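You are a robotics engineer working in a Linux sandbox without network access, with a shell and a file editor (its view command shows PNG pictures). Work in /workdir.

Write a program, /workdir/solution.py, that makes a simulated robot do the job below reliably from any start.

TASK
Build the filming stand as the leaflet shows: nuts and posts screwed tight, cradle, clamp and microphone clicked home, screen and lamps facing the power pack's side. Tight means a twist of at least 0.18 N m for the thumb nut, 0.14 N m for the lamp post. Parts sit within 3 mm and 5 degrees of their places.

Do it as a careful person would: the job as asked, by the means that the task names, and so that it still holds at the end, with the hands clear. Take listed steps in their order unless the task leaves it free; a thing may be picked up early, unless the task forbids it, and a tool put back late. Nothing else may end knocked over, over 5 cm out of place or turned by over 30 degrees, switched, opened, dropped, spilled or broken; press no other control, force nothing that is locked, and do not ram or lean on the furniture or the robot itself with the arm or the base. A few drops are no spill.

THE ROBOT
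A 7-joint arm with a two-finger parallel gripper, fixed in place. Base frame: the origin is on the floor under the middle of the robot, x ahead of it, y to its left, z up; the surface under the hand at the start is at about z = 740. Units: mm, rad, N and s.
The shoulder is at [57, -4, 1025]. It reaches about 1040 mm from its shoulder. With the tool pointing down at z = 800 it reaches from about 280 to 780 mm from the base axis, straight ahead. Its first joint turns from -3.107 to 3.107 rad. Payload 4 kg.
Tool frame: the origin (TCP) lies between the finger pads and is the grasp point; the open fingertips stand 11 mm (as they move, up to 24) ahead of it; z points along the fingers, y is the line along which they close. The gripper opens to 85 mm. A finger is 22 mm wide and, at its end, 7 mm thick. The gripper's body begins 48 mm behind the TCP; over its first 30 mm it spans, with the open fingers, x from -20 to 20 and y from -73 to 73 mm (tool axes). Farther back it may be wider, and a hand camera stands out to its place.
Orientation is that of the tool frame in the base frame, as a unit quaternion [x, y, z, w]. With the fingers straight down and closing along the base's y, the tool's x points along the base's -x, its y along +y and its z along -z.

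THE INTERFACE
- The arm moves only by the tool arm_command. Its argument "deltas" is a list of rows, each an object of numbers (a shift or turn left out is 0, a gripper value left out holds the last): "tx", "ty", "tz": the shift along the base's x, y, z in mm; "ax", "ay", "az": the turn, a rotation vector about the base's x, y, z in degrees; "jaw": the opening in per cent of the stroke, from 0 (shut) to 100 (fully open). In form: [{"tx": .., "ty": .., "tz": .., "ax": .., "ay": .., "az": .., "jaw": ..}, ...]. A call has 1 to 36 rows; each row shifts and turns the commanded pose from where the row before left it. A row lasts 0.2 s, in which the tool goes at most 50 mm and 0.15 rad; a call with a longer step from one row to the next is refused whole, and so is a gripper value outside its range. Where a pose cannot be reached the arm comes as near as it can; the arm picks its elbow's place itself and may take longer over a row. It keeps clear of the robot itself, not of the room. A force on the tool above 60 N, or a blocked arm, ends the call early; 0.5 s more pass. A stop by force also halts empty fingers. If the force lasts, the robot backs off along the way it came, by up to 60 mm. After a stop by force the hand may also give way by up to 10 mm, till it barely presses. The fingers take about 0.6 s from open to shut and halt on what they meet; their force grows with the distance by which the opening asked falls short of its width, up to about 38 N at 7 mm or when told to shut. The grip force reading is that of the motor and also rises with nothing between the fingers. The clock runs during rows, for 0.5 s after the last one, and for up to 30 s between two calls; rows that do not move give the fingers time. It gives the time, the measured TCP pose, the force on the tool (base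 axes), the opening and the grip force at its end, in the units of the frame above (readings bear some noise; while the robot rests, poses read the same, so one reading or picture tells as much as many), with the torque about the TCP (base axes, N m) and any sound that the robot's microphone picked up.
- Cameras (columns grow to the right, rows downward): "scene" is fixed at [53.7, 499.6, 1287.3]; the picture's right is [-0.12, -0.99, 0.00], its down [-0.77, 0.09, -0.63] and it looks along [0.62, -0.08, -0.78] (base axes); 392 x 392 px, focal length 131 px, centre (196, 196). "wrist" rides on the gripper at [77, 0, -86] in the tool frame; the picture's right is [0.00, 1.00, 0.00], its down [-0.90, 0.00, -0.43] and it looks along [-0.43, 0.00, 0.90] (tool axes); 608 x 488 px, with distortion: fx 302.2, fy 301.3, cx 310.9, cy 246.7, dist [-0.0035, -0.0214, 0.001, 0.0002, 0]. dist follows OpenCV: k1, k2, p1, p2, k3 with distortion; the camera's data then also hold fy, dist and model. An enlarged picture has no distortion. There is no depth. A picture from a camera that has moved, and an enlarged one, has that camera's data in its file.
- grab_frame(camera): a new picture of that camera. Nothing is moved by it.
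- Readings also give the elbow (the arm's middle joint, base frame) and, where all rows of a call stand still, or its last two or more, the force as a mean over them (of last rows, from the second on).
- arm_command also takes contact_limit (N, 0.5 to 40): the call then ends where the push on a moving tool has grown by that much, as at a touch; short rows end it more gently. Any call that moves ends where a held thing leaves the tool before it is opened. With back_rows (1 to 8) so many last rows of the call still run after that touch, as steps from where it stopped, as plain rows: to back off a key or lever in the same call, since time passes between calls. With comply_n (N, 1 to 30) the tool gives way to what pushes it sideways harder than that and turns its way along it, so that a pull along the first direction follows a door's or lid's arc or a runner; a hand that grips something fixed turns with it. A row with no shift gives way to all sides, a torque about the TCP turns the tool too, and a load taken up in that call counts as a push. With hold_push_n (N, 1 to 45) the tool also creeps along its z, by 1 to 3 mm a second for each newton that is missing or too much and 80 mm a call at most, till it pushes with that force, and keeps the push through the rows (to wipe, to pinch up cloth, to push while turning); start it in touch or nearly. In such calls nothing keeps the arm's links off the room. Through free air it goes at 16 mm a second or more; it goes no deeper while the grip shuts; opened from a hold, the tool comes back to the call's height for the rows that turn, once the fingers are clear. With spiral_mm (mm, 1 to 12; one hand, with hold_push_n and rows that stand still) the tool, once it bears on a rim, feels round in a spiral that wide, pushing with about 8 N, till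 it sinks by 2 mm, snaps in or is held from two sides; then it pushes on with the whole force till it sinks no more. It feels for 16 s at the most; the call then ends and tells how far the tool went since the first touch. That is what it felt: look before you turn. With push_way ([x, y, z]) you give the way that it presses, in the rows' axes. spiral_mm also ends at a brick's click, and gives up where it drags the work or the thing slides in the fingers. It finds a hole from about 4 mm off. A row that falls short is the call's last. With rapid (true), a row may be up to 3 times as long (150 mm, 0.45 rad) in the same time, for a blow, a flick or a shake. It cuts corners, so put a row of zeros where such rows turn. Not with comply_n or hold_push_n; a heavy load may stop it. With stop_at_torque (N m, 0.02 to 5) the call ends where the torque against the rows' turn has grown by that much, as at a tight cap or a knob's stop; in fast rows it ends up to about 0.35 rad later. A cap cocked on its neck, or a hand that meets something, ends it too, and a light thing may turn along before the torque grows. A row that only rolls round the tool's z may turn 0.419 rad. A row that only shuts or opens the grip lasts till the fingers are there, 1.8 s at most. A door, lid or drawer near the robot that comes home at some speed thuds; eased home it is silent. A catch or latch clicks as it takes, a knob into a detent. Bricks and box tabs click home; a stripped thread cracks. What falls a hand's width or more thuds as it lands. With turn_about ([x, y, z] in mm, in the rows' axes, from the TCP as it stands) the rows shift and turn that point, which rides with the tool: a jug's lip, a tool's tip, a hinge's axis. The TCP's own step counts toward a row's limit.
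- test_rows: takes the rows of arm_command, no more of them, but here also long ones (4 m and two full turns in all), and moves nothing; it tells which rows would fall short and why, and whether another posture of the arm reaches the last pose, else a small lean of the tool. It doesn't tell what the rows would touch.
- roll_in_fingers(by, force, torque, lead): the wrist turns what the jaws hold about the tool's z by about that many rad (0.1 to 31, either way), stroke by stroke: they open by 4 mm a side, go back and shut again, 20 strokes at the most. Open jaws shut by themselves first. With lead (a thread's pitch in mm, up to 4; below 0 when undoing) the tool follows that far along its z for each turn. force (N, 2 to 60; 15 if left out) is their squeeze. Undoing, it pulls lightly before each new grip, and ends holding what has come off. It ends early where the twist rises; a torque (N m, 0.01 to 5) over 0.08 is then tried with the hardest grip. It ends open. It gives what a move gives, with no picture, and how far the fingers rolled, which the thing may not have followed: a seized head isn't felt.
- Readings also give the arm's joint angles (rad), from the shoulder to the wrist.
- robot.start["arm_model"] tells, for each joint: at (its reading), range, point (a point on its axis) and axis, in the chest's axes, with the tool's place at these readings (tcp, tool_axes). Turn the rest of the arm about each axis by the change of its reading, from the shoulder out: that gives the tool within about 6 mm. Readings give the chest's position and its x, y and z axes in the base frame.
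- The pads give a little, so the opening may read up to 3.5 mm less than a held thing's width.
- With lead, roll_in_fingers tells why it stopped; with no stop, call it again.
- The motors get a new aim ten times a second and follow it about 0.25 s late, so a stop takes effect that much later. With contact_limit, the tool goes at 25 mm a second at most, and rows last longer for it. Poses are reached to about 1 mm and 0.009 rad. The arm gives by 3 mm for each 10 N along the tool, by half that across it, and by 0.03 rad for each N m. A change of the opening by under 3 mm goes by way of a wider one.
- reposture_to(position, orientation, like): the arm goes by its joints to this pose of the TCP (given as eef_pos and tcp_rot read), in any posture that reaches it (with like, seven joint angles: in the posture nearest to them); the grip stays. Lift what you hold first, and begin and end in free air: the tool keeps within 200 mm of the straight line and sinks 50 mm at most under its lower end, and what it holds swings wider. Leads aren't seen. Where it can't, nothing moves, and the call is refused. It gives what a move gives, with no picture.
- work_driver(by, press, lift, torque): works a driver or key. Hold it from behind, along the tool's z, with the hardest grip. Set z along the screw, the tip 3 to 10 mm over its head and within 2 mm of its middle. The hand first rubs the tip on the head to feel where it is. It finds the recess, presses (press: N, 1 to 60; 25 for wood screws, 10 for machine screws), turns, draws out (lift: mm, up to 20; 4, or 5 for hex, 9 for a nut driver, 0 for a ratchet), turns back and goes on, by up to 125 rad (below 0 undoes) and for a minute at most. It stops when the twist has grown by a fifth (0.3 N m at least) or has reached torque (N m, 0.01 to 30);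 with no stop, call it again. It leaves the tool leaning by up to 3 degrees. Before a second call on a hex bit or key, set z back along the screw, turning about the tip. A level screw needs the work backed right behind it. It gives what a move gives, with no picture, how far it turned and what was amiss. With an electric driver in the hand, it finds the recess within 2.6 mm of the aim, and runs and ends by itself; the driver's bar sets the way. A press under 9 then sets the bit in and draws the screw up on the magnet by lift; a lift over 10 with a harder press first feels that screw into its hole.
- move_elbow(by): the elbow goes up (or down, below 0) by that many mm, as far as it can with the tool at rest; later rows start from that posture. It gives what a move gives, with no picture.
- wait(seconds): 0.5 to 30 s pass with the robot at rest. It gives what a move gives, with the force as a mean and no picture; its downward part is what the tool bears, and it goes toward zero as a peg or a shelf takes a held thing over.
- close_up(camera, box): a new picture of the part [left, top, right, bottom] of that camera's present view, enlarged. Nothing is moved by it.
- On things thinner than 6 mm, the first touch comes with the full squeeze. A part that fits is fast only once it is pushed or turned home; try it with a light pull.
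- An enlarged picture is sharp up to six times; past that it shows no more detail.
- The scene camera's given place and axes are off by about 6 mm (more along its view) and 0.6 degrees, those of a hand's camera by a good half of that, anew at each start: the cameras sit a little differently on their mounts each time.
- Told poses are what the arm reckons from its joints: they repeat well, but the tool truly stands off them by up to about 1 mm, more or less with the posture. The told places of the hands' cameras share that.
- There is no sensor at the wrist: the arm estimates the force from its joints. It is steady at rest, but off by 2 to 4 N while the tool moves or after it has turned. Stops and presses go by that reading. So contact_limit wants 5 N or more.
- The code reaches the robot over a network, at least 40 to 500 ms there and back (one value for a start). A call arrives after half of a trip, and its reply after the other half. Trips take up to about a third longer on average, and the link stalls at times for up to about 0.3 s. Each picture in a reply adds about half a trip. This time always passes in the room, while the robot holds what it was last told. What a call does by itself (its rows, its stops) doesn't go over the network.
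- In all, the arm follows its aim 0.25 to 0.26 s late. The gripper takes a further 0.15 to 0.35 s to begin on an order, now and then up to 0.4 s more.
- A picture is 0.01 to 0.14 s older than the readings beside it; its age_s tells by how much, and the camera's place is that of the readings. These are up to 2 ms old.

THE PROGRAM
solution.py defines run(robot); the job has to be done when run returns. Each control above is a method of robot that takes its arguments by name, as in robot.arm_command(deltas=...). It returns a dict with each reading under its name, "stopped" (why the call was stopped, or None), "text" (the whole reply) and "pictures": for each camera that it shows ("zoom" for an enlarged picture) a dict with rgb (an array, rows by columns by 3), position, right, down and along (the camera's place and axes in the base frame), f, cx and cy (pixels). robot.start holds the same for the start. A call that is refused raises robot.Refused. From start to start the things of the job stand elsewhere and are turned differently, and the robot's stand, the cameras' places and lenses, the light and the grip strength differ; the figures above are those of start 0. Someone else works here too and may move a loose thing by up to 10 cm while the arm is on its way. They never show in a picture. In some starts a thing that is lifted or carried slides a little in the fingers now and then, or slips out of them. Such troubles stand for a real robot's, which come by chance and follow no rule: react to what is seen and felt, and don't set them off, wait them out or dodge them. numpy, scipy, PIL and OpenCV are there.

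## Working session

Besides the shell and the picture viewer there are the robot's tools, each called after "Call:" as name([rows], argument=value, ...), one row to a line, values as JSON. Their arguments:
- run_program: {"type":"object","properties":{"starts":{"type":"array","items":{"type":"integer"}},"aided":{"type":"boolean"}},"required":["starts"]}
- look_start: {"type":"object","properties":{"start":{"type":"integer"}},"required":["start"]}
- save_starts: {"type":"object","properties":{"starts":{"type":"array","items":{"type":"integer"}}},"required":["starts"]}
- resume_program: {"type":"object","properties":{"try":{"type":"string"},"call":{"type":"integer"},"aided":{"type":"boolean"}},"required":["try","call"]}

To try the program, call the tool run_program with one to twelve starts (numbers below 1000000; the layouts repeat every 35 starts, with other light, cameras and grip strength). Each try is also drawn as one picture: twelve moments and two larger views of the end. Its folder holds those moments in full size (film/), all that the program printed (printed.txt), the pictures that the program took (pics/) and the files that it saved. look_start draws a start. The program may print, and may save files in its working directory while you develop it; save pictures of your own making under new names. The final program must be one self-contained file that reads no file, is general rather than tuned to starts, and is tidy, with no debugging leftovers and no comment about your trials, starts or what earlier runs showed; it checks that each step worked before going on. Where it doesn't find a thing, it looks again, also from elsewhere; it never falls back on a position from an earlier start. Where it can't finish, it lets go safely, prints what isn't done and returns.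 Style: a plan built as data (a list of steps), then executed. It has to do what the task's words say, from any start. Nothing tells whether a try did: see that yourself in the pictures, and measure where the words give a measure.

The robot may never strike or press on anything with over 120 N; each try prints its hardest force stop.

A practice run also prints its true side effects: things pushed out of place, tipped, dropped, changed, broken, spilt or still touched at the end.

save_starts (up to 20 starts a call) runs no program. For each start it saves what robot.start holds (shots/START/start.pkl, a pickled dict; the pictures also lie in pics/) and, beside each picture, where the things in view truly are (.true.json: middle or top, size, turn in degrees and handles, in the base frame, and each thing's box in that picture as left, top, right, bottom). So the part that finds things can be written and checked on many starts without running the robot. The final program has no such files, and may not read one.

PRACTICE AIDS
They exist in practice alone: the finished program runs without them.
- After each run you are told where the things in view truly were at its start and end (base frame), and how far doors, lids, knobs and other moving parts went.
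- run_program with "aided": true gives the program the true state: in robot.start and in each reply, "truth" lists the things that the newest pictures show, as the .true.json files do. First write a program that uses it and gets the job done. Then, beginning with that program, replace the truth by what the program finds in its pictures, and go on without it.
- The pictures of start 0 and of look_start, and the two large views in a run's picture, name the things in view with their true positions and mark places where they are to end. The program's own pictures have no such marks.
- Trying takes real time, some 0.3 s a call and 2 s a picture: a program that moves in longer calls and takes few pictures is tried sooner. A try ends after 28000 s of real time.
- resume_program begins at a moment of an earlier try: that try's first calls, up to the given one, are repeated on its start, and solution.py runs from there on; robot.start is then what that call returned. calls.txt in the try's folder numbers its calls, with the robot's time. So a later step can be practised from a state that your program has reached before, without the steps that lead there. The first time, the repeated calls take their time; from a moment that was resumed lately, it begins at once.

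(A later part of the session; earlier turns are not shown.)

Call:
run_program(starts=[0,1,2,3,4,5,6,7,8,9,10,11], aided=true)

```text
start 0: the program ran to its end; ended at 35 s after 27 calls; force stops 0; side effects: none; picture: runs/007_start0/film.png
truly, at the start (base frame, mm): cross bar middle [524.0, 435.0, 759.0], turned -41.0 degrees; spacer tube middle [457.0, 166.0, 757.0], turned 136.0 degrees; video lamp middle [542.0, 85.0, 764.0], turned -22.0 degrees; warm filter middle [659.0, 169.0, 775.0], turned -28.0 degrees; spacer tube middle [82.0, 452.0, 757.0], turned -16.0 degrees; video lamp middle [458.0, 65.0, 764.0], turned 44.0 degrees; warm filter middle [733.0, 129.0, 775.0], turned -28.0 degrees; filming phone middle [285.0, 644.0, 774.0], turned -51.0 degrees; foam windscreen middle [196.0, 714.0, 755.0], turned -131.0 degrees; power pack middle [658.0, 24.0, 752.0], turned 169.0 degrees; shutter remote middle [412.0, 108.0, 747.0], turned -109.0 degrees; thumb nut middle [259.0, 450.0, 747.0], turned -47.0 degrees; lamp post middle [377.0, 203.0, 768.0], turned -102.0 degrees; thumb nut middle [89.0, 516.0, 747.0], turned -115.0 degrees; lamp post middle [820.0, 267.0, 768.0], turned -135.0 degrees; phone cradle middle [277.0, 546.0, 771.0], turned -45.0 degrees
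truly, at the end (base frame, mm): cross bar middle [524.0, 435.0, 759.0], turned -41.0 degrees; spacer tube middle [457.0, 166.0, 757.0], turned 136.0 degrees; video lamp middle [542.0, 85.0, 764.0], turned -22.0 degrees; warm filter middle [659.0, 169.0, 775.0], turned -28.0 degrees; spacer tube middle [82.0, 452.0, 757.0], turned -16.0 degrees; video lamp middle [458.0, 65.0, 764.0], turned 44.0 degrees; filming phone middle [285.0, 644.0, 774.0], turned -51.0 degrees; foam windscreen middle [196.0, 714.0, 755.0], turned -131.0 degrees; power pack middle [658.0, 24.0, 752.0], turned 169.0 degrees; shutter remote middle [412.0, 108.0, 747.0], turned -109.0 degrees; thumb nut middle [259.0, 450.0, 747.0], turned -47.0 degrees; lamp post middle [377.0, 203.0, 768.0], turned -102.0 degrees; thumb nut middle [89.0, 516.0, 747.0], turned -115.0 degrees; phone cradle middle [277.0, 546.0, 771.0], turned -45.0 degrees; top clamp middle [259.0, 280.0, 751.0], turned 34.0 degrees; microphone middle [175.0, 481.0, 769.0], turned -74.0 degrees
go [ 465.7  -59.1 1030. ] err [0.48 0.09 0.  ] [-0.01 -0.11 -0.09] None [-0.935, 0.545, -1.26, 1.578, 0.524, 1.405, 2.625] [-0.5, 0.2, 1.3] 2.4
go [ 429.4  177.9 1030. ] err [-0.3   1.61  0.5 ] [-0.14  0.09 -0.06] None [-0.347, 0.576, -1.311, 1.573, 0.562, 1.431, 2.585] [-0.2, -0.5, 0.7] 4.5
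go [ 266.8  354.  1030. ] err [-0.47 -0.64 -1.  ] [-0.16  0.04  0.19] None [0.227, 0.602, -1.36, 1.58, 0.592, 1.445, 2.56] [-0.8, 0.2, 1.1] 6.7
go [  33.4  409.1 1030. ] err [ 1.46 -1.04 -0.2 ] [ 0.24  0.25 -0.15] None [0.803, 0.62, -1.396, 1.585, 0.613, 1.454, 2.536] [-1.8, 1.6, 0.9] 9.6
go [  84.7  619.5 1030. ] err [-0.23 -0.31  1.1 ] [0.  0.  0.1] None [1.269, 0.972, -1.084, 0.642, 0.845, 1.792, 2.833] [-1.7, 0.3, 0.7] 12.3
go [ 324.8  560.6 1030. ] err [-1.72  0.5  -1.1 ] [ 0.06 -0.1  -0.04] None [0.866, 0.972, -1.087, 0.653, 0.846, 1.785, 2.822] [-1.3, 0.9, 1.7] 15.2
go [ 639.9  219.3 1030. ] err [ 1.28 -0.6   0.5 ] [-0.02  0.11  0.02] None [0.11, 0.963, -1.03, 0.63, 0.803, 1.785, 2.85] [-1.0, 0.6, 1.3] 19.0
go [ 679.5  -24.7 1030. ] err [-0.81  0.33 -0.9 ] [ 0.23  0.22 -0.12] None [-0.293, 0.951, -0.995, 0.649, 0.766, 1.768, 2.848] [0.4, 1.5, 0.8] 21.1
go [452.5 363.5 930.1] err [-0.09  0.81 -0.3 ] [-0.12 -0.3   0.03] None [0.222, 0.901, -1.129, 1.333, 0.81, 1.391, 2.599] [0.0, 1.0, 0.8] 24.5
go [452.5 334.  930.1] err [ 0.71 -0.88  0.3 ] [-0.15 -0.06 -0.03] None [0.267, 0.723, -0.792, 1.412, 0.527, 1.227, 1.241] [2.0, 0.4, 1.0] 28.6
go [423.  334.  930.1] err [ 0.72 -0.68  0.4 ] [-0.04  0.11 -0.23] None [0.483, 0.579, -0.414, 1.506, 0.248, 1.112, -0.164] [4.2, -1.9, -0.3] 31.9
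go [433.7 343.3 920.5] err [-0.6  0.7 -0.9] [-0.15  0.06  0.03] None [0.499, 0.621, -0.407, 1.466, 0.258, 1.11, -0.166] [2.9, -2.6, 0.8] 33.2
go [433.7 343.3 920.5] err [0.7 0.6 0.6] [-0.04  0.11  0.03] None [0.497, 0.62, -0.407, 1.464, 0.258, 1.112, -0.164] [3.6, -2.1, 0.0] 34.1
go [433.7 343.3 920.5] err [ 0. -1.  0.] [ 0.47 -0.55  0.03] None [0.492, 0.609, -0.407, 1.485, 0.26, 1.089, -0.168] [2.6, -1.4, 1.1] 35.0
time: 35.0
eef_pos: [433.7, 342.3, 920.5]
tcp_rot: [0.924, 0.383, 0.006, -0.002]
force: [2.6, -1.4, 1.1]
wrist_torque: [0.51, 0.82, -0.17]
gripper_width: 85.2
finger_force: 0.1
joint angles: [0.492, 0.609, -0.407, 1.485, 0.26, 1.089, -0.168]
elbow: [273.0, 108.0, 1371.0]
joints allow a turn about the tool's z of: [3.84, -3.84]
chest position: [-0.1, 0.0, 1025.0]
chest axes: [[1.0, 0.0, 0.0], [0.0, 1.0, 0.0], [0.0, 0.0, 1.0]]

start 1: the program ran to its end; ended at 38 s after 27 calls; force stops 0; side effects: none; picture: runs/007_start1/film.png
truly, at the start (base frame, mm): cross bar middle [600.0, 481.0, 759.0], turned -42.0 degrees; video lamp middle [642.0, 320.0, 764.0], turned 22.0 degrees; warm filter middle [772.0, 308.0, 775.0], turned -66.0 degrees; spacer tube middle [147.0, 688.0, 757.0], turned 80.0 degrees; video lamp middle [706.0, 147.0, 764.0], turned -34.0 degrees; warm filter middle [807.0, 232.0, 775.0], turned -66.0 degrees; filming phone middle [399.0, 695.0, 774.0], turned -59.0 degrees; foam windscreen middle [226.0, 396.0, 755.0], turned 123.0 degrees; power pack middle [626.0, 199.0, 752.0], turned -127.0 degrees; shutter remote middle [459.0, 236.0, 747.0], turned -148.0 degrees; thumb nut middle [343.0, 514.0, 747.0], turned -87.0 degrees; lamp post middle [623.0, 91.0, 768.0], turned -117.0 degrees; thumb nut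 middle [189.0, 550.0, 747.0], turned 49.0 degrees; lamp post middle [547.0, 232.0, 768.0], turned -136.0 degrees; phone cradle middle [323.0, 646.0, 778.0], turned 138.0 degrees; top clamp middle [342.0, 323.0, 751.0], turned 111.0 degrees
truly, at the end (base frame, mm): cross bar middle [600.0, 481.0, 759.0], turned -42.0 degrees; spacer tube middle [221.0, 509.0, 757.0], turned 3.0 degrees; video lamp middle [642.0, 320.0, 764.0], turned 22.0 degrees; warm filter middle [772.0, 308.0, 775.0], turned -66.0 degrees; spacer tube middle [147.0, 688.0, 757.0], turned 80.0 degrees; video lamp middle [706.0, 147.0, 764.0], turned -34.0 degrees; filming phone middle [399.0, 695.0, 774.0], turned -59.0 degrees; foam windscreen middle [226.0, 396.0, 755.0], turned 123.0 degrees; power pack middle [626.0, 199.0, 752.0], turned -127.0 degrees; shutter remote middle [459.0, 236.0, 747.0], turned -148.0 degrees; thumb nut middle [343.0, 514.0, 747.0], turned -87.0 degrees; lamp post middle [623.0, 91.0, 768.0], turned -117.0 degrees; thumb nut middle [189.0, 550.0, 747.0], turned 49.0 degrees; lamp post middle [547.0, 232.0, 768.0], turned -136.0 degrees; phone cradle middle [323.0, 646.0, 778.0], turned 138.0 degrees; top clamp middle [342.0, 323.0, 751.0], turned 111.0 degrees
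go [ 463.8  -71.  1030. ] err [-0.8  -0.76 -0.6 ] [ 0.36  0.2  -0.01] None [-0.948, 0.513, -1.196, 1.576, 0.476, 1.388, 2.674] [-0.7, 1.1, 0.3] 2.2
go [ 434.5  166.9 1030. ] err [0.71 0.09 0.8 ] [-0.4  -0.32 -0.01] None [-0.367, 0.545, -1.264, 1.576, 0.532, 1.412, 2.618] [-1.1, -1.0, -0.8] 4.8
go [ 277.1  347.8 1030. ] err [-0.23  0.02  0.4 ] [-0.06  0.1  -0.12] None [0.204, 0.581, -1.325, 1.576, 0.565, 1.433, 2.581] [0.8, -2.3, 0.3] 7.5
go [  45.5  409.7 1030. ] err [-0.13 -0.04 -0.6 ] [0.32 0.01 0.25] None [0.784, 0.606, -1.37, 1.585, 0.6, 1.44, 2.553] [-0.1, 0.0, -1.3] 10.2
go [ 103.   618.5 1030. ] err [-0.01  0.49 -0.7 ] [-0.4   0.26  0.01] None [1.244, 0.976, -1.063, 0.627, 0.827, 1.796, 2.843] [-0.1, -2.7, -1.4] 12.6
go [ 341.3  552.5 1030. ] err [ 0.34 -0.13  0.9 ] [ 0.41 -0.02 -0.09] None [0.834, 0.956, -1.037, 0.658, 0.799, 1.768, 2.838] [-0.5, -0.3, -0.2] 15.2
go [ 646.1  202.1 1030. ] err [-0.14  0.22  0.3 ] [ 0.13 -0.09  0.32] None [0.08, 0.948, -0.983, 0.649, 0.757, 1.763, 2.859] [0.0, 0.1, 0.2] 18.9
go [ 678.5  -43.  1030. ] err [-0.01 -0.69 -0.8 ] [-0.23  0.12 -0.38] None [-0.311, 0.942, -0.946, 0.644, 0.733, 1.761, 2.861] [-1.4, 1.6, -0.5] 21.5
go [528.5 409.5 930.1] err [-0.29  0.91 -0.9 ] [-0.27 -0.24 -0.23] None [0.382, 1.038, -1.044, 0.908, 0.846, 1.545, 2.793] [-1.0, -1.8, 0.3] 25.4
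go [528.5 380.  930.1] err [0.21 0.72 0.6 ] [0.04 0.11 0.44] None [0.368, 0.913, -0.78, 1.016, 0.595, 1.414, 1.346] [0.1, 1.8, 0.4] 29.1
go [499.  380.  930.1] err [-0.18 -0.78 -0.2 ] [-0.06 -0.15 -0.44] None [0.497, 0.778, -0.449, 1.147, 0.326, 1.283, -0.145] [-0.9, 1.0, 1.3] 33.0
go [508.8 389.2 919.9] err [ 0.6 -0.4  0.2] [-0.11 -0.04  0.18] None [0.513, 0.822, -0.443, 1.089, 0.335, 1.297, -0.129] [-3.4, 0.8, 3.1] 35.2
go [508.8 389.2 919.9] err [-0.7  0.4 -0.7] [-0.17 -0.19  0.18] None [0.513, 0.82, -0.443, 1.094, 0.335, 1.292, -0.133] [-1.9, 0.3, 3.3] 36.3
go [508.8 389.2 919.9] err [ 0.5 -0.3  0.1] [ 0.12  0.3  -0.33] None [0.508, 0.824, -0.445, 1.089, 0.328, 1.295, -0.133] [-2.5, 0.9, 2.8] 37.3
time: 37.3
eef_pos: [509.3, 388.9, 920.0]
tcp_rot: [0.925, 0.38, -0.002, -0.002]
force: [-2.5, 0.9, 2.8]
wrist_torque: [-0.25, -0.18, 0.02]
gripper_width: 85.3
finger_force: 0.1
joint angles: [0.508, 0.824, -0.445, 1.089, 0.328, 1.295, -0.133]
elbow: [331.0, 144.1, 1313.0]
joints allow a turn about the tool's z of: [3.491, -3.491]
chest position: [-0.2, 0.1, 1024.6]
chest axes: [[1.0, 0.0, 0.0], [0.0, 1.0, 0.0], [0.0, 0.0, 1.0]]

start 2: the program ran to its end; ended at 35 s after 27 calls; force stops 0; side effects: none; picture: runs/007_start2/film.png
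truly, at the start (base frame, mm): cross bar middle [502.0, 478.0, 759.0], turned -44.0 degrees; video lamp middle [258.0, 355.0, 764.0], turned -102.0 degrees; warm filter middle [690.0, 390.0, 775.0], turned -48.0 degrees; spacer tube middle [352.0, 297.0, 757.0], turned 175.0 degrees; video lamp middle [784.0, 226.0, 764.0], turned -82.0 degrees; warm filter middle [746.0, 328.0, 775.0], turned -48.0 degrees; filming phone middle [342.0, 680.0, 774.0], turned -37.0 degrees; power pack middle [543.0, 241.0, 752.0], turned -122.0 degrees; shutter remote middle [469.0, 137.0, 747.0], turned 54.0 degrees; thumb nut middle [362.0, 223.0, 747.0], turned 9.0 degrees; lamp post middle [645.0, 160.0, 768.0], turned 166.0 degrees; lamp post middle [698.0, 181.0, 768.0], turned 88.0 degrees; phone cradle middle [253.0, 635.0, 771.0], turned -42.0 degrees; stand foot middle [411.0, 398.0, 776.0], turned -45.0 degrees; bar rest middle [502.0, 478.0, 745.0], turned 46.0 degrees; filter block middle [718.0, 359.0, 750.0], turned -48.0 degrees
truly, at the end (base frame, mm): cross bar middle [502.0, 478.0, 759.0], turned -44.0 degrees; spacer tube middle [157.0, 433.0, 757.0], turned 142.0 degrees; video lamp middle [258.0, 355.0, 764.0], turned -102.0 degrees; warm filter middle [690.0, 390.0, 775.0], turned -48.0 degrees; spacer tube middle [352.0, 297.0, 757.0], turned 175.0 degrees; video lamp middle [784.0, 226.0, 764.0], turned -82.0 degrees; warm filter middle [746.0, 328.0, 775.0], turned -48.0 degrees; filming phone middle [342.0, 680.0, 774.0], turned -37.0 degrees; foam windscreen middle [207.0, 485.0, 755.0], turned 74.0 degrees; power pack middle [543.0, 241.0, 752.0], turned -122.0 degrees; shutter remote middle [469.0, 137.0, 747.0], turned 54.0 degrees; thumb nut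 middle [362.0, 223.0, 747.0], turned 9.0 degrees; lamp post middle [645.0, 160.0, 768.0], turned 166.0 degrees; thumb nut middle [69.0, 509.0, 747.0], turned -133.0 degrees; lamp post middle [698.0, 181.0, 768.0], turned 88.0 degrees; phone cradle middle [253.0, 635.0, 771.0], turned -42.0 degrees
go [ 469.3  -23.2 1030. ] err [-0.34 -0.41 -0.1 ] [0.23 0.11 0.15] None [-0.661, 0.377, -0.845, 1.581, 0.286, 1.314, 2.866] [0.9, 0.5, -0.4] 1.8
go [ 412.3  209.7 1030. ] err [ 0.07  0.02 -0.2 ] [-0.24 -0.42 -0.27] None [-0.152, 0.426, -1.011, 1.585, 0.377, 1.335, 2.766] [2.5, 0.6, 1.7] 4.0
go [ 234.8  370.8 1030. ] err [ 0.05  0.15 -0.6 ] [-0.25 -0.03  0.08] None [0.386, 0.489, -1.143, 1.576, 0.454, 1.375, 2.698] [3.0, 2.1, 2.4] 6.3
go [  -2.4  405.2 1030. ] err [1.22 0.38 0.6 ] [-0.02  0.32 -0.16] None [0.93, 0.538, -1.246, 1.576, 0.51, 1.4, 2.641] [2.2, 0.4, 4.4] 9.3
go [  30.2  619.3 1030. ] err [-0.07 -0.18 -0.5 ] [-0.25  0.24  0.48] None [1.372, 0.949, -0.972, 0.641, 0.749, 1.768, 2.868] [1.4, 2.3, 3.2] 11.5
go [ 274.5  581.7 1030. ] err [-0.12 -0.01  1.1 ] [ 0.16 -0.03 -0.12] None [0.979, 0.929, -0.902, 0.649, 0.693, 1.745, 2.873] [1.8, 2.8, 2.6] 13.8
go [ 618.4  269.4 1030. ] err [-0.1   0.07 -0.5 ] [-0.22 -0.05 -0.21] None [0.225, 0.92, -0.852, 0.649, 0.656, 1.738, 2.885] [1.3, 2.4, 0.9] 18.2
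go [ 679.3   29.8 1030. ] err [-0.48 -0.23  0.2 ] [ 0.35 -0.22 -0.01] None [-0.182, 0.908, -0.82, 0.663, 0.618, 1.719, 2.899] [0.9, 0.0, 0.8] 20.6
go [430.5 406.5 930.1] err [-0.19  0.21  0.  ] [-0.64 -0.26  0.03] None [0.391, 0.85, -0.941, 1.265, 0.681, 1.353, 2.621] [1.7, 1.3, 2.1] 24.2
go [430.5 377.  930.1] err [0.51 0.12 0.1 ] [-0.03 -0.36  0.08] None [0.471, 0.686, -0.583, 1.372, 0.393, 1.192, 1.265] [0.0, -1.0, -1.0] 27.6
go [401.  377.  930.1] err [ 0.02 -1.38  0.1 ] [-0.02 -0.26 -0.48] None [0.712, 0.579, -0.197, 1.461, 0.122, 1.114, -0.155] [-0.5, -1.5, -4.2] 31.1
go [411.  385.6 920.2] err [ 0.4  0.6 -0.7] [0.08 0.41 0.18] None [0.71, 0.625, -0.199, 1.415, 0.124, 1.117, -0.138] [-1.1, -1.2, -4.9] 32.8
go [411.  385.6 920.2] err [-0.1  0.5  1. ] [-0.06 -0.15  0.18] None [0.716, 0.62, -0.195, 1.421, 0.129, 1.114, -0.145] [-1.5, -2.8, -5.6] 33.7
go [411.  385.6 920.2] err [-0.6 -0.7 -0.2] [-0.17 -0.19  0.18] None [0.716, 0.618, -0.195, 1.426, 0.129, 1.11, -0.145] [-1.8, -2.2, -4.8] 34.6
time: 34.6
eef_pos: [410.4, 384.9, 920.0]
tcp_rot: [0.923, 0.384, 0.001, 0.002]
force: [-1.8, -2.2, -4.8]
wrist_torque: [0.15, -0.11, -0.18]
gripper_width: 85.2
finger_force: 0.1
joint angles: [0.716, 0.618, -0.195, 1.426, 0.129, 1.11, -0.145]
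elbow: [247.0, 155.0, 1368.1]
joints allow a turn about the tool's z of: [3.84, -3.84]
chest position: [0.1, -0.1, 1024.8]
chest axes: [[1.0, 0.0, 0.0], [0.0, 1.0, 0.0], [0.0, 0.0, 1.0]]

start 3: the program ran to its end; ended at 42 s after 27 calls; force stops 0; side effects: none; picture: runs/007_start3/film.png
truly, at the start (base frame, mm): cross bar middle [471.0, 557.0, 759.0], turned -41.0 degrees; spacer tube middle [57.0, 593.0, 757.0], turned 133.0 degrees; video lamp middle [524.0, 250.0, 764.0], turned -132.0 degrees; spacer tube middle [234.0, 346.0, 757.0], turned 122.0 degrees; video lamp middle [624.0, 250.0, 764.0], turned 59.0 degrees; filming phone middle [252.0, 803.0, 774.0], turned -43.0 degrees; foam windscreen middle [13.0, 643.0, 755.0], turned -38.0 degrees; power pack middle [495.0, 349.0, 752.0], turned -146.0 degrees; shutter remote middle [720.0, 401.0, 747.0], turned -131.0 degrees; thumb nut middle [184.0, 532.0, 747.0], turned -47.0 degrees; lamp post middle [247.0, 409.0, 768.0], turned 104.0 degrees; thumb nut middle [192.0, 451.0, 747.0], turned 74.0 degrees; lamp post middle [436.0, 264.0, 768.0], turned 63.0 degrees; phone cradle middle [185.0, 725.0, 771.0], turned -41.0 degrees; top clamp middle [111.0, 840.0, 751.0], turned -120.0 degrees; microphone middle [148.0, 597.0, 769.0], turned -24.0 degrees
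truly, at the end (base frame, mm): cross bar middle [471.0, 557.0, 759.0], turned -41.0 degrees; spacer tube middle [57.0, 593.0, 757.0], turned 133.0 degrees; video lamp middle [524.0, 250.0, 764.0], turned -132.0 degrees; warm filter middle [629.0, 381.0, 775.0], turned -51.0 degrees; spacer tube middle [234.0, 346.0, 757.0], turned 122.0 degrees; video lamp middle [624.0, 250.0, 764.0], turned 59.0 degrees; filming phone middle [252.0, 803.0, 774.0], turned -43.0 degrees; foam windscreen middle [13.0, 643.0, 755.0], turned -38.0 degrees; power pack middle [495.0, 349.0, 752.0], turned -146.0 degrees; shutter remote middle [720.0, 401.0, 747.0], turned -131.0 degrees; thumb nut middle [184.0, 532.0, 747.0], turned -47.0 degrees; lamp post middle [247.0, 409.0, 768.0], turned 104.0 degrees; thumb nut middle [192.0, 451.0, 747.0], turned 74.0 degrees; lamp post middle [436.0, 264.0, 768.0], turned 63.0 degrees; phone cradle middle [185.0, 725.0, 771.0], turned -41.0 degrees; top clamp middle [111.0, 840.0, 751.0], turned -120.0 degrees
go [ 468.8   31.5 1030. ] err [ 0.01 -0.56  0.6 ] [ 0.23  0.01 -0.27] None [-0.15, 0.281, -0.29, 1.593, 0.079, 1.281, 3.061] [0.1, -0.3, -1.9] 5.1
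go [ 381.3  254.7 1030. ] err [ 0.09  1.13 -0.2 ] [-0.4  0.1  0.5] None [0.265, 0.319, -0.555, 1.583, 0.178, 1.295, 2.974] [0.2, -0.9, -1.4] 7.8
go [ 184.   390.8 1030. ] err [-0.07 -0.51 -0.5 ] [ 0.36 -0.3  -0.22] None [0.709, 0.347, -0.764, 1.595, 0.253, 1.293, 2.887] [1.3, 0.6, -2.0] 10.5
go [ -55.8  393.3 1030. ] err [-0.34 -0.22  0.2 ] [-0.09  0.07  0.02] None [1.197, 0.407, -0.946, 1.581, 0.335, 1.328, 2.813] [2.8, -1.1, -1.3] 13.3
go [ -51.9  609.8 1030. ] err [ 0.33 -0.21 -0.2 ] [-0.09  0.07  0.15] None [1.541, 0.902, -0.757, 0.651, 0.574, 1.721, 2.92] [3.2, -1.8, -2.0] 16.0
go [ 195.2  605.1 1030. ] err [0.55 0.53 0.3 ] [ 0.2   0.3  -0.15] None [1.152, 0.892, -0.7, 0.649, 0.527, 1.709, 2.932] [1.1, 0.4, -2.3] 18.8
go [ 577.6  341.3 1030. ] err [0.4 0.1 0.4] [-0.19 -0.18 -0.16] None [0.417, 0.874, -0.585, 0.648, 0.447, 1.698, 2.965] [-1.1, 0.4, -2.4] 22.8
go [ 669.8  111.9 1030. ] err [ 0.09 -0.73 -0.8 ] [0.09 0.24 0.15] None [0.026, 0.867, -0.527, 0.648, 0.396, 1.693, 2.99] [-0.6, 0.4, -1.1] 25.7
go [399.5 485.5 930.1] err [-0.39  0.31  0.2 ] [-0.32 -0.13 -0.33] None [0.688, 0.85, -0.634, 1.073, 0.478, 1.356, 2.669] [0.1, 0.2, -1.4] 29.4
go [399.5 456.  930.1] err [-0.09  0.62  0.9 ] [-0.28 -0.38  0.08] None [0.782, 0.728, -0.298, 1.199, 0.215, 1.244, 1.281] [-2.6, 1.4, 0.4] 33.3
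go [370.  456.  930.1] err [-0.18 -0.78 -0.2 ] [ 0.19 -0.17  0.13] None [1.004, 0.658, 0.059, 1.297, -0.04, 1.182, -0.154] [-3.6, 3.6, 0.4] 37.3
go [379.8 465.2 919.9] err [ 0.9  0.  -0.2] [ 0.19 -0.17  0.03] None [0.997, 0.702, 0.059, 1.25, -0.042, 1.187, -0.15] [-3.5, 2.7, 1.2] 39.6
go [379.8 465.2 919.9] err [-0.6  0.5 -0.2] [-0.26  0.02  0.03] None [1.0, 0.707, 0.059, 1.241, -0.04, 1.201, -0.152] [-3.5, 2.5, 0.6] 40.8
go [379.8 465.2 919.9] err [ 0.5 -0.1 -0.5] [-0.26  0.02  0.03] None [0.997, 0.707, 0.059, 1.239, -0.04, 1.201, -0.15] [-3.4, 3.3, 0.9] 41.8
time: 41.8
eef_pos: [380.3, 465.1, 919.4]
tcp_rot: [0.924, 0.383, -0.001, 0.002]
force: [-3.4, 3.3, 0.9]
wrist_torque: [0.01, -0.77, -0.82]
gripper_width: 85.1
finger_force: 0.1
joint angles: [0.997, 0.707, 0.059, 1.239, -0.04, 1.201, -0.15]
elbow: [212.9, 227.0, 1344.1]
joints allow a turn about the tool's z of: [3.491, -3.84]
chest position: [-0.1, 0.0, 1024.7]
chest axes: [[1.0, 0.0, 0.0], [0.0, 1.0, 0.0], [0.0, 0.0, 1.0]]

start 4: the program ran to its end; ended at 34 s after 27 calls; force stops 0; side effects: none; picture: runs/007_start4/film.png
truly, at the start (base frame, mm): cross bar middle [554.0, 467.0, 759.0], turned -37.0 degrees; spacer tube middle [323.0, 338.0, 757.0], turned -95.0 degrees; video lamp middle [564.0, 177.0, 764.0], turned 47.0 degrees; warm filter middle [765.0, 297.0, 775.0], turned -25.0 degrees; spacer tube middle [365.0, 262.0, 757.0], turned -51.0 degrees; video lamp middle [643.0, 251.0, 764.0], turned -159.0 degrees; warm filter middle [842.0, 262.0, 775.0], turned -25.0 degrees; filming phone middle [354.0, 685.0, 774.0], turned -13.0 degrees; foam windscreen middle [181.0, 454.0, 755.0], turned -68.0 degrees; power pack middle [677.0, 124.0, 752.0], turned 78.0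 degrees; shutter remote middle [484.0, 78.0, 747.0], turned -152.0 degrees; thumb nut middle [108.0, 504.0, 747.0], turned -169.0 degrees; lamp post middle [442.0, 197.0, 768.0], turned 168.0 degrees; thumb nut middle [273.0, 492.0, 747.0], turned 100.0 degrees; lamp post middle [306.0, 262.0, 768.0], turned -125.0 degrees; phone cradle middle [301.0, 584.0, 771.0], turned -45.0 degrees
truly, at the end (base frame, mm): cross bar middle [554.0, 467.0, 759.0], turned -37.0 degrees; spacer tube middle [323.0, 338.0, 757.0], turned -95.0 degrees; video lamp middle [564.0, 177.0, 764.0], turned 47.0 degrees; spacer tube middle [365.0, 262.0, 757.0], turned -51.0 degrees; video lamp middle [643.0, 251.0, 764.0], turned -159.0 degrees; filming phone middle [354.0, 685.0, 774.0], turned -13.0 degrees; foam windscreen middle [181.0, 454.0, 755.0], turned -68.0 degrees; power pack middle [677.0, 124.0, 752.0], turned 78.0 degrees; shutter remote middle [484.0, 78.0, 747.0], turned -152.0 degrees; thumb nut middle [108.0, 504.0, 747.0], turned -169.0 degrees; lamp post middle [442.0, 197.0, 768.0], turned 168.0 degrees; thumb nut middle [273.0, 492.0, 747.0], turned 100.0 degrees; lamp post middle [306.0, 262.0, 768.0], turned -125.0 degrees; phone cradle middle [301.0, 584.0, 771.0], turned -45.0 degrees; top clamp middle [79.0, 630.0, 751.0], turned 51.0 degrees; microphone middle [250.0, 425.0, 769.0], turned -71.0 degrees
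go [ 466.   -56.8 1030. ] err [-0.15 -0.51 -0.2 ] [0.01 0.11 0.17] None [-0.775, 0.396, -0.904, 1.58, 0.316, 1.323, 2.836] [0.2, 0.4, -0.7] 1.9
go [ 428.4  180.  1030. ] err [ 0.12  0.82 -0.9 ] [-0.09 -0.14 -0.27] None [-0.257, 0.447, -1.056, 1.583, 0.398, 1.344, 2.745] [2.0, -1.5, -0.3] 4.0
go [ 264.8  355.2 1030. ] err [-0.26 -0.81  1.  ] [ 0.21 -0.14  0.12] None [0.278, 0.496, -1.18, 1.581, 0.466, 1.375, 2.686] [1.0, -1.4, -0.1] 6.3
go [  31.1  409.  1030. ] err [-0.12  0.62 -0.3 ] [-0.25  0.07  0.1 ] None [0.853, 0.55, -1.262, 1.573, 0.525, 1.412, 2.625] [0.4, -1.9, 0.0] 8.5
go [  81.2  619.6 1030. ] err [-0.12 -0.54 -0.7 ] [-0.32  0.33  0.02] None [1.286, 0.953, -0.986, 0.642, 0.759, 1.77, 2.859] [-0.3, -3.1, 0.7] 10.5
go [ 321.6  562.1 1030. ] err [0.06 0.11 0.4 ] [ 0.28 -0.23 -0.2 ] None [0.887, 0.939, -0.955, 0.654, 0.737, 1.752, 2.855] [-1.2, -2.0, -0.5] 12.6
go [ 638.7  222.6 1030. ] err [0.53 0.92 0.5 ] [-0.11 -0.02  0.05] None [0.143, 0.925, -0.862, 0.641, 0.665, 1.744, 2.889] [0.5, -1.1, 0.1] 16.6
go [ 679.6  -21.2 1030. ] err [-0.54  0.12  0.2 ] [ 0.11 -0.    0.13] None [-0.26, 0.915, -0.831, 0.653, 0.634, 1.731, 2.899] [0.3, 0.8, -1.1] 18.7
go [482.5 395.5 930.1] err [ 1.31 -1.39  0.2 ] [-0.06 -0.15 -0.08] None [0.342, 0.915, -0.96, 1.141, 0.721, 1.41, 2.73] [0.3, -0.9, -1.2] 22.8
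go [482.5 366.  930.1] err [-1.19  1.42  0.8 ] [ 0.04  0.11 -0.03] None [0.407, 0.766, -0.618, 1.232, 0.431, 1.272, 1.342] [2.8, 2.0, -0.7] 26.9
go [453.  366.  930.1] err [-0.08 -0.68 -1.2 ] [ 0.06  0.15 -0.23] None [0.599, 0.651, -0.26, 1.342, 0.168, 1.171, -0.091] [3.0, 1.3, -0.8] 30.3
go [462.9 375.3 918.9] err [0.3 0.  0.7] [-0.04  0.11  0.03] None [0.607, 0.693, -0.255, 1.295, 0.175, 1.176, -0.089] [1.9, 1.7, -1.3] 31.8
go [462.9 375.3 918.9] err [-0.6  0.  -0.9] [-0.23 -0.34  0.03] None [0.614, 0.689, -0.251, 1.307, 0.18, 1.164, -0.096] [2.7, 2.0, -1.1] 32.6
go [462.9 375.3 918.9] err [ 0.7 -0.2  0.6] [0.06 0.15 0.03] None [0.607, 0.693, -0.255, 1.297, 0.175, 1.175, -0.087] [1.8, 2.3, -0.8] 33.5
time: 33.5
eef_pos: [463.6, 375.1, 919.5]
tcp_rot: [0.924, 0.383, -0.001, -0.001]
force: [1.8, 2.3, -0.8]
wrist_torque: [-0.48, 0.78, 0.21]
gripper_width: 85.2
finger_force: 0.1
joint angles: [0.607, 0.693, -0.255, 1.297, 0.175, 1.175, -0.087]
elbow: [282.9, 148.1, 1349.0]
joints allow a turn about the tool's z of: [3.665, -3.665]
chest position: [0.2, 0.1, 1024.7]
chest axes: [[1.0, 0.0, 0.0], [0.0, 1.0, 0.0], [0.0, 0.0, 1.0]]

start 5: the program ran to its end; ended at 28 s after 27 calls; force stops 0; side effects: none; picture: runs/007_start5/film.png
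truly, at the start (base frame, mm): cross bar middle [468.0, 454.0, 759.0], turned -45.0 degrees; spacer tube middle [347.0, 222.0, 757.0], turned 119.0 degrees; video lamp middle [517.0, 266.0, 764.0], turned -122.0 degrees; warm filter middle [691.0, 310.0, 775.0], turned -41.0 degrees; spacer tube middle [149.0, 432.0, 757.0], turned 152.0 degrees; video lamp middle [578.0, 42.0, 764.0], turned 103.0 degrees; filming phone middle [254.0, 683.0, 774.0], turned -33.0 degrees; foam windscreen middle [43.0, 497.0, 755.0], turned 144.0 degrees; power pack middle [830.0, 349.0, 752.0], turned 22.0 degrees; shutter remote middle [583.0, 219.0, 747.0], turned 56.0 degrees; thumb nut middle [394.0, 186.0, 747.0], turned -119.0 degrees; lamp post middle [647.0, 257.0, 768.0], turned 164.0 degrees; thumb nut middle [182.0, 466.0, 747.0], turned 43.0 degrees; lamp post middle [530.0, 164.0, 768.0], turned -124.0 degrees; phone cradle middle [242.0, 581.0, 771.0], turned -45.0 degrees; top clamp middle [243.0, 318.0, 751.0], turned -136.0 degrees
truly, at the end (base frame, mm): cross bar middle [468.0, 454.0, 759.0], turned -45.0 degrees; spacer tube middle [347.0, 222.0, 757.0], turned 119.0 degrees; video lamp middle [517.0, 266.0, 764.0], turned -122.0 degrees; spacer tube middle [149.0, 432.0, 757.0], turned 152.0 degrees; video lamp middle [578.0, 42.0, 764.0], turned 103.0 degrees; filming phone middle [254.0, 683.0, 774.0], turned -33.0 degrees; foam windscreen middle [43.0, 497.0, 755.0], turned 144.0 degrees; power pack middle [830.0, 349.0, 752.0], turned 22.0 degrees; shutter remote middle [583.0, 219.0, 747.0], turned 56.0 degrees; thumb nut middle [394.0, 186.0, 747.0], turned -119.0 degrees; lamp post middle [647.0, 257.0, 768.0], turned 164.0 degrees; thumb nut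 middle [182.0, 466.0, 747.0], turned 43.0 degrees; lamp post middle [530.0, 164.0, 768.0], turned -124.0 degrees; phone cradle middle [242.0, 581.0, 771.0], turned -45.0 degrees; top clamp middle [243.0, 318.0, 751.0], turned -136.0 degrees; microphone middle [136.0, 512.0, 769.0], turned -58.0 degrees
go [ 469.7  -15.6 1030. ] err [-0.3   0.62  0.1 ] [-0.12 -0.34  0.01] None [-0.742, 0.433, -1.033, 1.587, 0.382, 1.335, 2.765] [-0.2, 1.9, 1.0] 1.3
go [ 408.4  216.2 1030. ] err [-0.19 -0.36 -0.6 ] [-0.28  0.16 -0.13] None [-0.192, 0.492, -1.147, 1.576, 0.456, 1.377, 2.693] [-1.5, 1.0, 0.2] 3.1
go [ 228.  374. 1030.] err [-0.06 -0.42  0.3 ] [-0.16  0.03  0.2 ] None [0.365, 0.538, -1.243, 1.574, 0.511, 1.405, 2.641] [-3.2, -0.2, 1.0] 5.1
go [  -9.9  404.  1030. ] err [ 0.11 -0.8   0.  ] [ 0.06  0.25 -0.  ] None [0.93, 0.571, -1.314, 1.581, 0.555, 1.421, 2.594] [-3.6, 0.7, 1.8] 7.1
go [  18.7  618.6 1030. ] err [0.47 0.58 0.5 ] [-0.01  0.32 -0.17] None [1.381, 0.96, -1.021, 0.639, 0.789, 1.777, 2.848] [-4.2, 0.8, 0.9] 9.0
go [ 263.7  585.6 1030. ] err [ 0.18 -0.27 -0.2 ] [-0.07  0.09  0.22] None [0.986, 0.951, -0.986, 0.642, 0.763, 1.77, 2.862] [-3.7, 0.2, 0.6] 10.9
go [ 613.3  279.7 1030. ] err [0.18 0.29 0.1 ] [ 0.14 -0.08 -0.22] None [0.223, 0.939, -0.939, 0.649, 0.723, 1.752, 2.864] [-2.0, 0.5, 1.4] 13.8
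go [ 678.6   41.3 1030. ] err [-0.12 -0.47  0.1 ] [-0.22 -0.24  0.2 ] None [-0.166, 0.918, -0.864, 0.658, 0.663, 1.733, 2.887] [0.2, 1.2, 0.3] 15.6
go [396.5 382.5 930.1] err [ 0.11  0.51 -0.2 ] [-0.64 -0.26 -0.08] None [0.316, 0.812, -1.038, 1.426, 0.71, 1.312, 2.522] [-1.3, -0.8, 0.7] 18.7
go [396.5 353.  930.1] err [ 0.21  0.02 -0.1 ] [ 0.35 -0.64 -0.18] None [0.401, 0.616, -0.668, 1.536, 0.415, 1.122, 1.194] [3.0, 2.2, 0.9] 21.8
go [367.  353.  930.1] err [-0.18  0.32  0.2 ] [ 0.26 -0.02  0.28] None [0.665, 0.503, -0.281, 1.607, 0.15, 1.049, -0.197] [3.9, 1.0, 0.6] 25.1
go [376.8 363.3 920.3] err [-0.2 -0.4  0.1] [ 0.21  0.09 -0.23] None [0.672, 0.543, -0.272, 1.571, 0.157, 1.045, -0.204] [3.0, 1.3, -0.3] 26.1
go [376.8 363.3 920.3] err [-0.2 -0.5  0.3] [-0.08 -0.41  0.28] None [0.679, 0.543, -0.271, 1.573, 0.166, 1.045, -0.206] [3.4, 0.9, 0.7] 26.9
go [376.8 363.3 920.3] err [ 0.4  0.4 -1. ] [-0.03  0.36 -0.23] None [0.674, 0.552, -0.272, 1.56, 0.157, 1.056, -0.202] [4.0, 1.7, -0.7] 27.6
time: 27.6
eef_pos: [377.2, 363.7, 919.3]
tcp_rot: [0.925, 0.381, -0.003, -0.001]
force: [4.0, 1.7, -0.7]
wrist_torque: [-0.43, 0.49, -0.06]
gripper_width: 85.3
finger_force: 0.0
joint angles: [0.674, 0.552, -0.272, 1.56, 0.157, 1.056, -0.202]
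elbow: [235.1, 131.9, 1383.8]
joints allow a turn about the tool's z of: [3.84, -4.014]
chest position: [-0.2, -0.0, 1024.8]
chest axes: [[1.0, 0.0, 0.0], [0.0, 1.0, 0.0], [0.0, 0.0, 1.0]]

start 6: the program ran to its end; ended at 46 s after 27 calls; force stops 0; side effects: none; picture: runs/007_start6/film.png
truly, at the start (base frame, mm): cross bar middle [620.0, -25.0, 759.0], turned -86.0 degrees; spacer tube middle [514.0, 394.0, 757.0], turned 61.0 degrees; video lamp middle [532.0, -304.0, 764.0], turned -180.0 degrees; warm filter middle [638.0, -296.0, 775.0], turned -72.0 degrees; spacer tube middle [739.0, 243.0, 757.0], turned 168.0 degrees; video lamp middle [326.0, -117.0, 764.0], turned 10.0 degrees; warm filter middle [663.0, -376.0, 775.0], turned -72.0 degrees; filming phone middle [613.0, 253.0, 774.0], turned -90.0 degrees; foam windscreen middle [393.0, 451.0, 755.0], turned 78.0 degrees; power pack middle [398.0, -206.0, 752.0], turned 18.0 degrees; thumb nut middle [312.0, 293.0, 747.0], turned -161.0 degrees; lamp post middle [423.0, -284.0, 768.0], turned -162.0 degrees; thumb nut middle [451.0, 211.0, 747.0], turned -55.0 degrees; phone cradle middle [533.0, 230.0, 771.0], turned -83.0 degrees; top clamp middle [312.0, 372.0, 751.0], turned 80.0 degrees; microphone middle [409.0, 306.0, 769.0], turned -96.0 degrees
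truly, at the end (base frame, mm): cross bar middle [620.0, -25.0, 759.0], turned -86.0 degrees; spacer tube middle [514.0, 394.0, 757.0], turned 61.0 degrees; video lamp middle [532.0, -304.0, 764.0], turned -180.0 degrees; spacer tube middle [739.0, 243.0, 757.0], turned 168.0 degrees; video lamp middle [326.0, -117.0, 764.0], turned 10.0 degrees; filming phone middle [613.0, 253.0, 774.0], turned -90.0 degrees; foam windscreen middle [393.0, 451.0, 755.0], turned 78.0 degrees; power pack middle [398.0, -206.0, 752.0], turned 18.0 degrees; thumb nut middle [312.0, 293.0, 747.0], turned -161.0 degrees; lamp post middle [423.0, -284.0, 768.0], turned -162.0 degrees; thumb nut middle [451.0, 211.0, 747.0], turned -55.0 degrees; lamp post middle [352.0, -285.0, 768.0], turned 121.0 degrees; phone cradle middle [533.0, 230.0, 771.0], turned -83.0 degrees; top clamp middle [312.0, 372.0, 751.0], turned 80.0 degrees; microphone middle [409.0, 306.0, 769.0], turned -96.0 degrees; stand foot middle [472.0, -10.0, 776.0], turned -90.0 degrees
go [ 299.4 -332.8 1030. ] err [ 0.75 -0.08  0.  ] [ 0.2  -0.1   0.16] None [-1.171, 0.283, -0.29, 1.593, 0.08, 1.281, 3.067] [-1.3, -0.7, -2.2] 5.1
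go [ 444.6 -142.  1030. ] err [-0.72 -1.08 -0.1 ] [-0.27 -0.19 -0.24] None [-0.75, 0.304, -0.529, 1.597, 0.162, 1.279, 2.981] [-0.8, -0.4, -0.1] 8.5
go [ 458.3   97.3 1030. ] err [ 0.02  0.87 -0.2 ] [-0.47  0.06  0.28] None [-0.297, 0.356, -0.752, 1.581, 0.255, 1.309, 2.894] [0.9, -2.3, -1.8] 11.2
go [ 335.8  303.4 1030. ] err [-0.86 -0.21 -0.5 ] [0.16 0.2  0.06] None [0.169, 0.407, -0.949, 1.585, 0.333, 1.323, 2.813] [1.1, -1.9, -1.4] 14.0
go [ 522.7  412.7 1030. ] err [ 0.52 -0.01  0.  ] [-0.04  0.11 -0.26] None [0.524, 0.902, -0.744, 0.644, 0.565, 1.721, 2.918] [0.1, -2.0, -0.3] 16.6
go [ 647.2  199.1 1030. ] err [-0.15  1.28  0.6 ] [ 0.26 -0.19  0.02] None [0.131, 0.883, -0.684, 0.661, 0.513, 1.698, 2.937] [0.2, -1.6, -1.0] 20.1
go [ 620.7 -264.6 1030. ] err [ 0.42 -0.86 -1.  ] [-0.03 -0.11  0.08] None [-0.614, 0.873, -0.588, 0.656, 0.442, 1.689, 2.969] [-0.8, 0.8, -1.4] 24.6
go [ 472.7 -462.7 1030. ] err [1.29 0.88 0.4 ] [-0.06  0.15  0.11] None [-0.99, 0.864, -0.518, 0.649, 0.391, 1.689, 2.985] [-1.5, -1.1, -1.3] 28.0
go [518.9 -25.  930.1] err [-1.06 -1.9  -0.6 ] [-0.23  0.23 -0.23] None [-0.559, 0.602, -0.792, 1.621, 0.466, 1.122, 2.784] [-0.2, -0.7, 0.0] 32.6
go [498.  -45.9 930.1] err [ 0.4   0.36 -0.1 ] [ 0.   -0.16 -0.  ] None [-0.384, 0.464, -0.4, 1.696, 0.208, 1.021, 1.484] [-1.0, 0.2, -2.9] 36.5
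go [477.1 -25.  930.1] err [-0.24 -0.5  -0.6 ] [ 0.11  0.11 -0.  ] None [-0.089, 0.386, -0.033, 1.78, 0.014, 0.979, 0.052] [-1.2, -1.3, -2.3] 40.4
go [486.9 -15.5 919.5] err [ 0.3 -0.3 -0.3] [-0.34 -0.11  0.11] None [-0.059, 0.417, -0.033, 1.768, 0.024, 0.956, 0.016] [-2.8, -1.9, -2.9] 42.8
go [486.9 -15.5 919.5] err [-0.7  2.  -0.4] [0.11 0.11 0.23] None [-0.063, 0.417, -0.037, 1.768, 0.017, 0.958, 0.023] [-2.1, -0.5, -2.2] 44.6
go [486.9 -15.5 919.5] err [ 0.2 -0.2  1. ] [ 0.11  0.   -0.34] None [-0.066, 0.417, -0.035, 1.763, 0.016, 0.963, 0.019] [-2.7, -0.4, -3.3] 45.7
time: 45.7
eef_pos: [487.1, -15.7, 920.5]
tcp_rot: [1.0, -0.003, 0.0, -0.001]
force: [-2.7, -0.4, -3.3]
wrist_torque: [0.09, -0.44, -0.06]
gripper_width: 85.2
finger_force: 0.1
joint angles: [-0.066, 0.417, -0.035, 1.763, 0.016, 0.963, 0.019]
elbow: [229.2, -16.8, 1409.9]
joints allow a turn about the tool's z of: [4.189, -4.189]
chest position: [-0.0, -0.1, 1024.9]
chest axes: [[1.0, 0.0, 0.0], [0.0, 1.0, 0.0], [0.0, 0.0, 1.0]]

start 7: the program ran to its end; ended at 29 s after 27 calls; force stops 0; side effects: none; picture: runs/007_start7/film.png
truly, at the start (base frame, mm): cross bar middle [503.0, 419.0, 759.0], turned -45.0 degrees; spacer tube middle [90.0, 588.0, 757.0], turned 36.0 degrees; video lamp middle [301.0, 234.0, 764.0], turned -156.0 degrees; warm filter middle [653.0, 183.0, 775.0], turned -13.0 degrees; spacer tube middle [187.0, 334.0, 757.0], turned -90.0 degrees; video lamp middle [529.0, 132.0, 764.0], turned -11.0 degrees; warm filter middle [735.0, 165.0, 775.0], turned -13.0 degrees; filming phone middle [313.0, 652.0, 774.0], turned -50.0 degrees; foam windscreen middle [84.0, 383.0, 755.0], turned 55.0 degrees; power pack middle [603.0, 56.0, 752.0],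 turned 178.0 degrees; shutter remote middle [625.0, 397.0, 747.0], turned 152.0 degrees; thumb nut middle [94.0, 443.0, 747.0], turned 32.0 degrees; lamp post middle [267.0, 318.0, 768.0], turned 110.0 degrees; thumb nut middle [99.0, 515.0, 747.0], turned -47.0 degrees; lamp post middle [398.0, 105.0, 768.0], turned -6.0 degrees; phone cradle middle [243.0, 563.0, 771.0], turned -43.0 degrees
truly, at the end (base frame, mm): cross bar middle [503.0, 419.0, 759.0], turned -45.0 degrees; spacer tube middle [90.0, 588.0, 757.0], turned 36.0 degrees; video lamp middle [301.0, 234.0, 764.0], turned -156.0 degrees; warm filter middle [653.0, 183.0, 775.0], turned -13.0 degrees; spacer tube middle [187.0, 334.0, 757.0], turned -90.0 degrees; video lamp middle [529.0, 132.0, 764.0], turned -11.0 degrees; filming phone middle [313.0, 652.0, 774.0], turned -50.0 degrees; foam windscreen middle [84.0, 383.0, 755.0], turned 55.0 degrees; power pack middle [603.0, 56.0, 752.0], turned 178.0 degrees; shutter remote middle [625.0, 397.0, 747.0], turned 152.0 degrees; thumb nut middle [94.0, 443.0, 747.0], turned 32.0 degrees; lamp post middle [267.0, 318.0, 768.0], turned 110.0 degrees; thumb nut middle [99.0, 515.0, 747.0], turned -47.0 degrees; lamp post middle [398.0, 105.0, 768.0], turned -6.0 degrees; phone cradle middle [243.0, 563.0, 771.0], turned -43.0 degrees; top clamp middle [394.0, 185.0, 751.0], turned 17.0 degrees
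go [ 466.  -57. 1030.] err [-0.72 -0.18  0.2 ] [-0.14 -0.33 -0.03] None [-0.812, 0.405, -0.963, 1.588, 0.344, 1.321, 2.805] [1.3, 2.7, 1.1] 1.3
go [ 428.5  179.8 1030. ] err [0.81 0.43 0.6 ] [-0.14  0.09  0.23] None [-0.276, 0.468, -1.098, 1.574, 0.422, 1.363, 2.73] [1.5, 1.9, 0.3] 3.2
go [ 265.   355.1 1030. ] err [-0.16 -0.49 -0.1 ] [-0.21  0.14 -0.26] None [0.278, 0.517, -1.203, 1.574, 0.485, 1.395, 2.658] [1.2, 3.4, 1.5] 5.2
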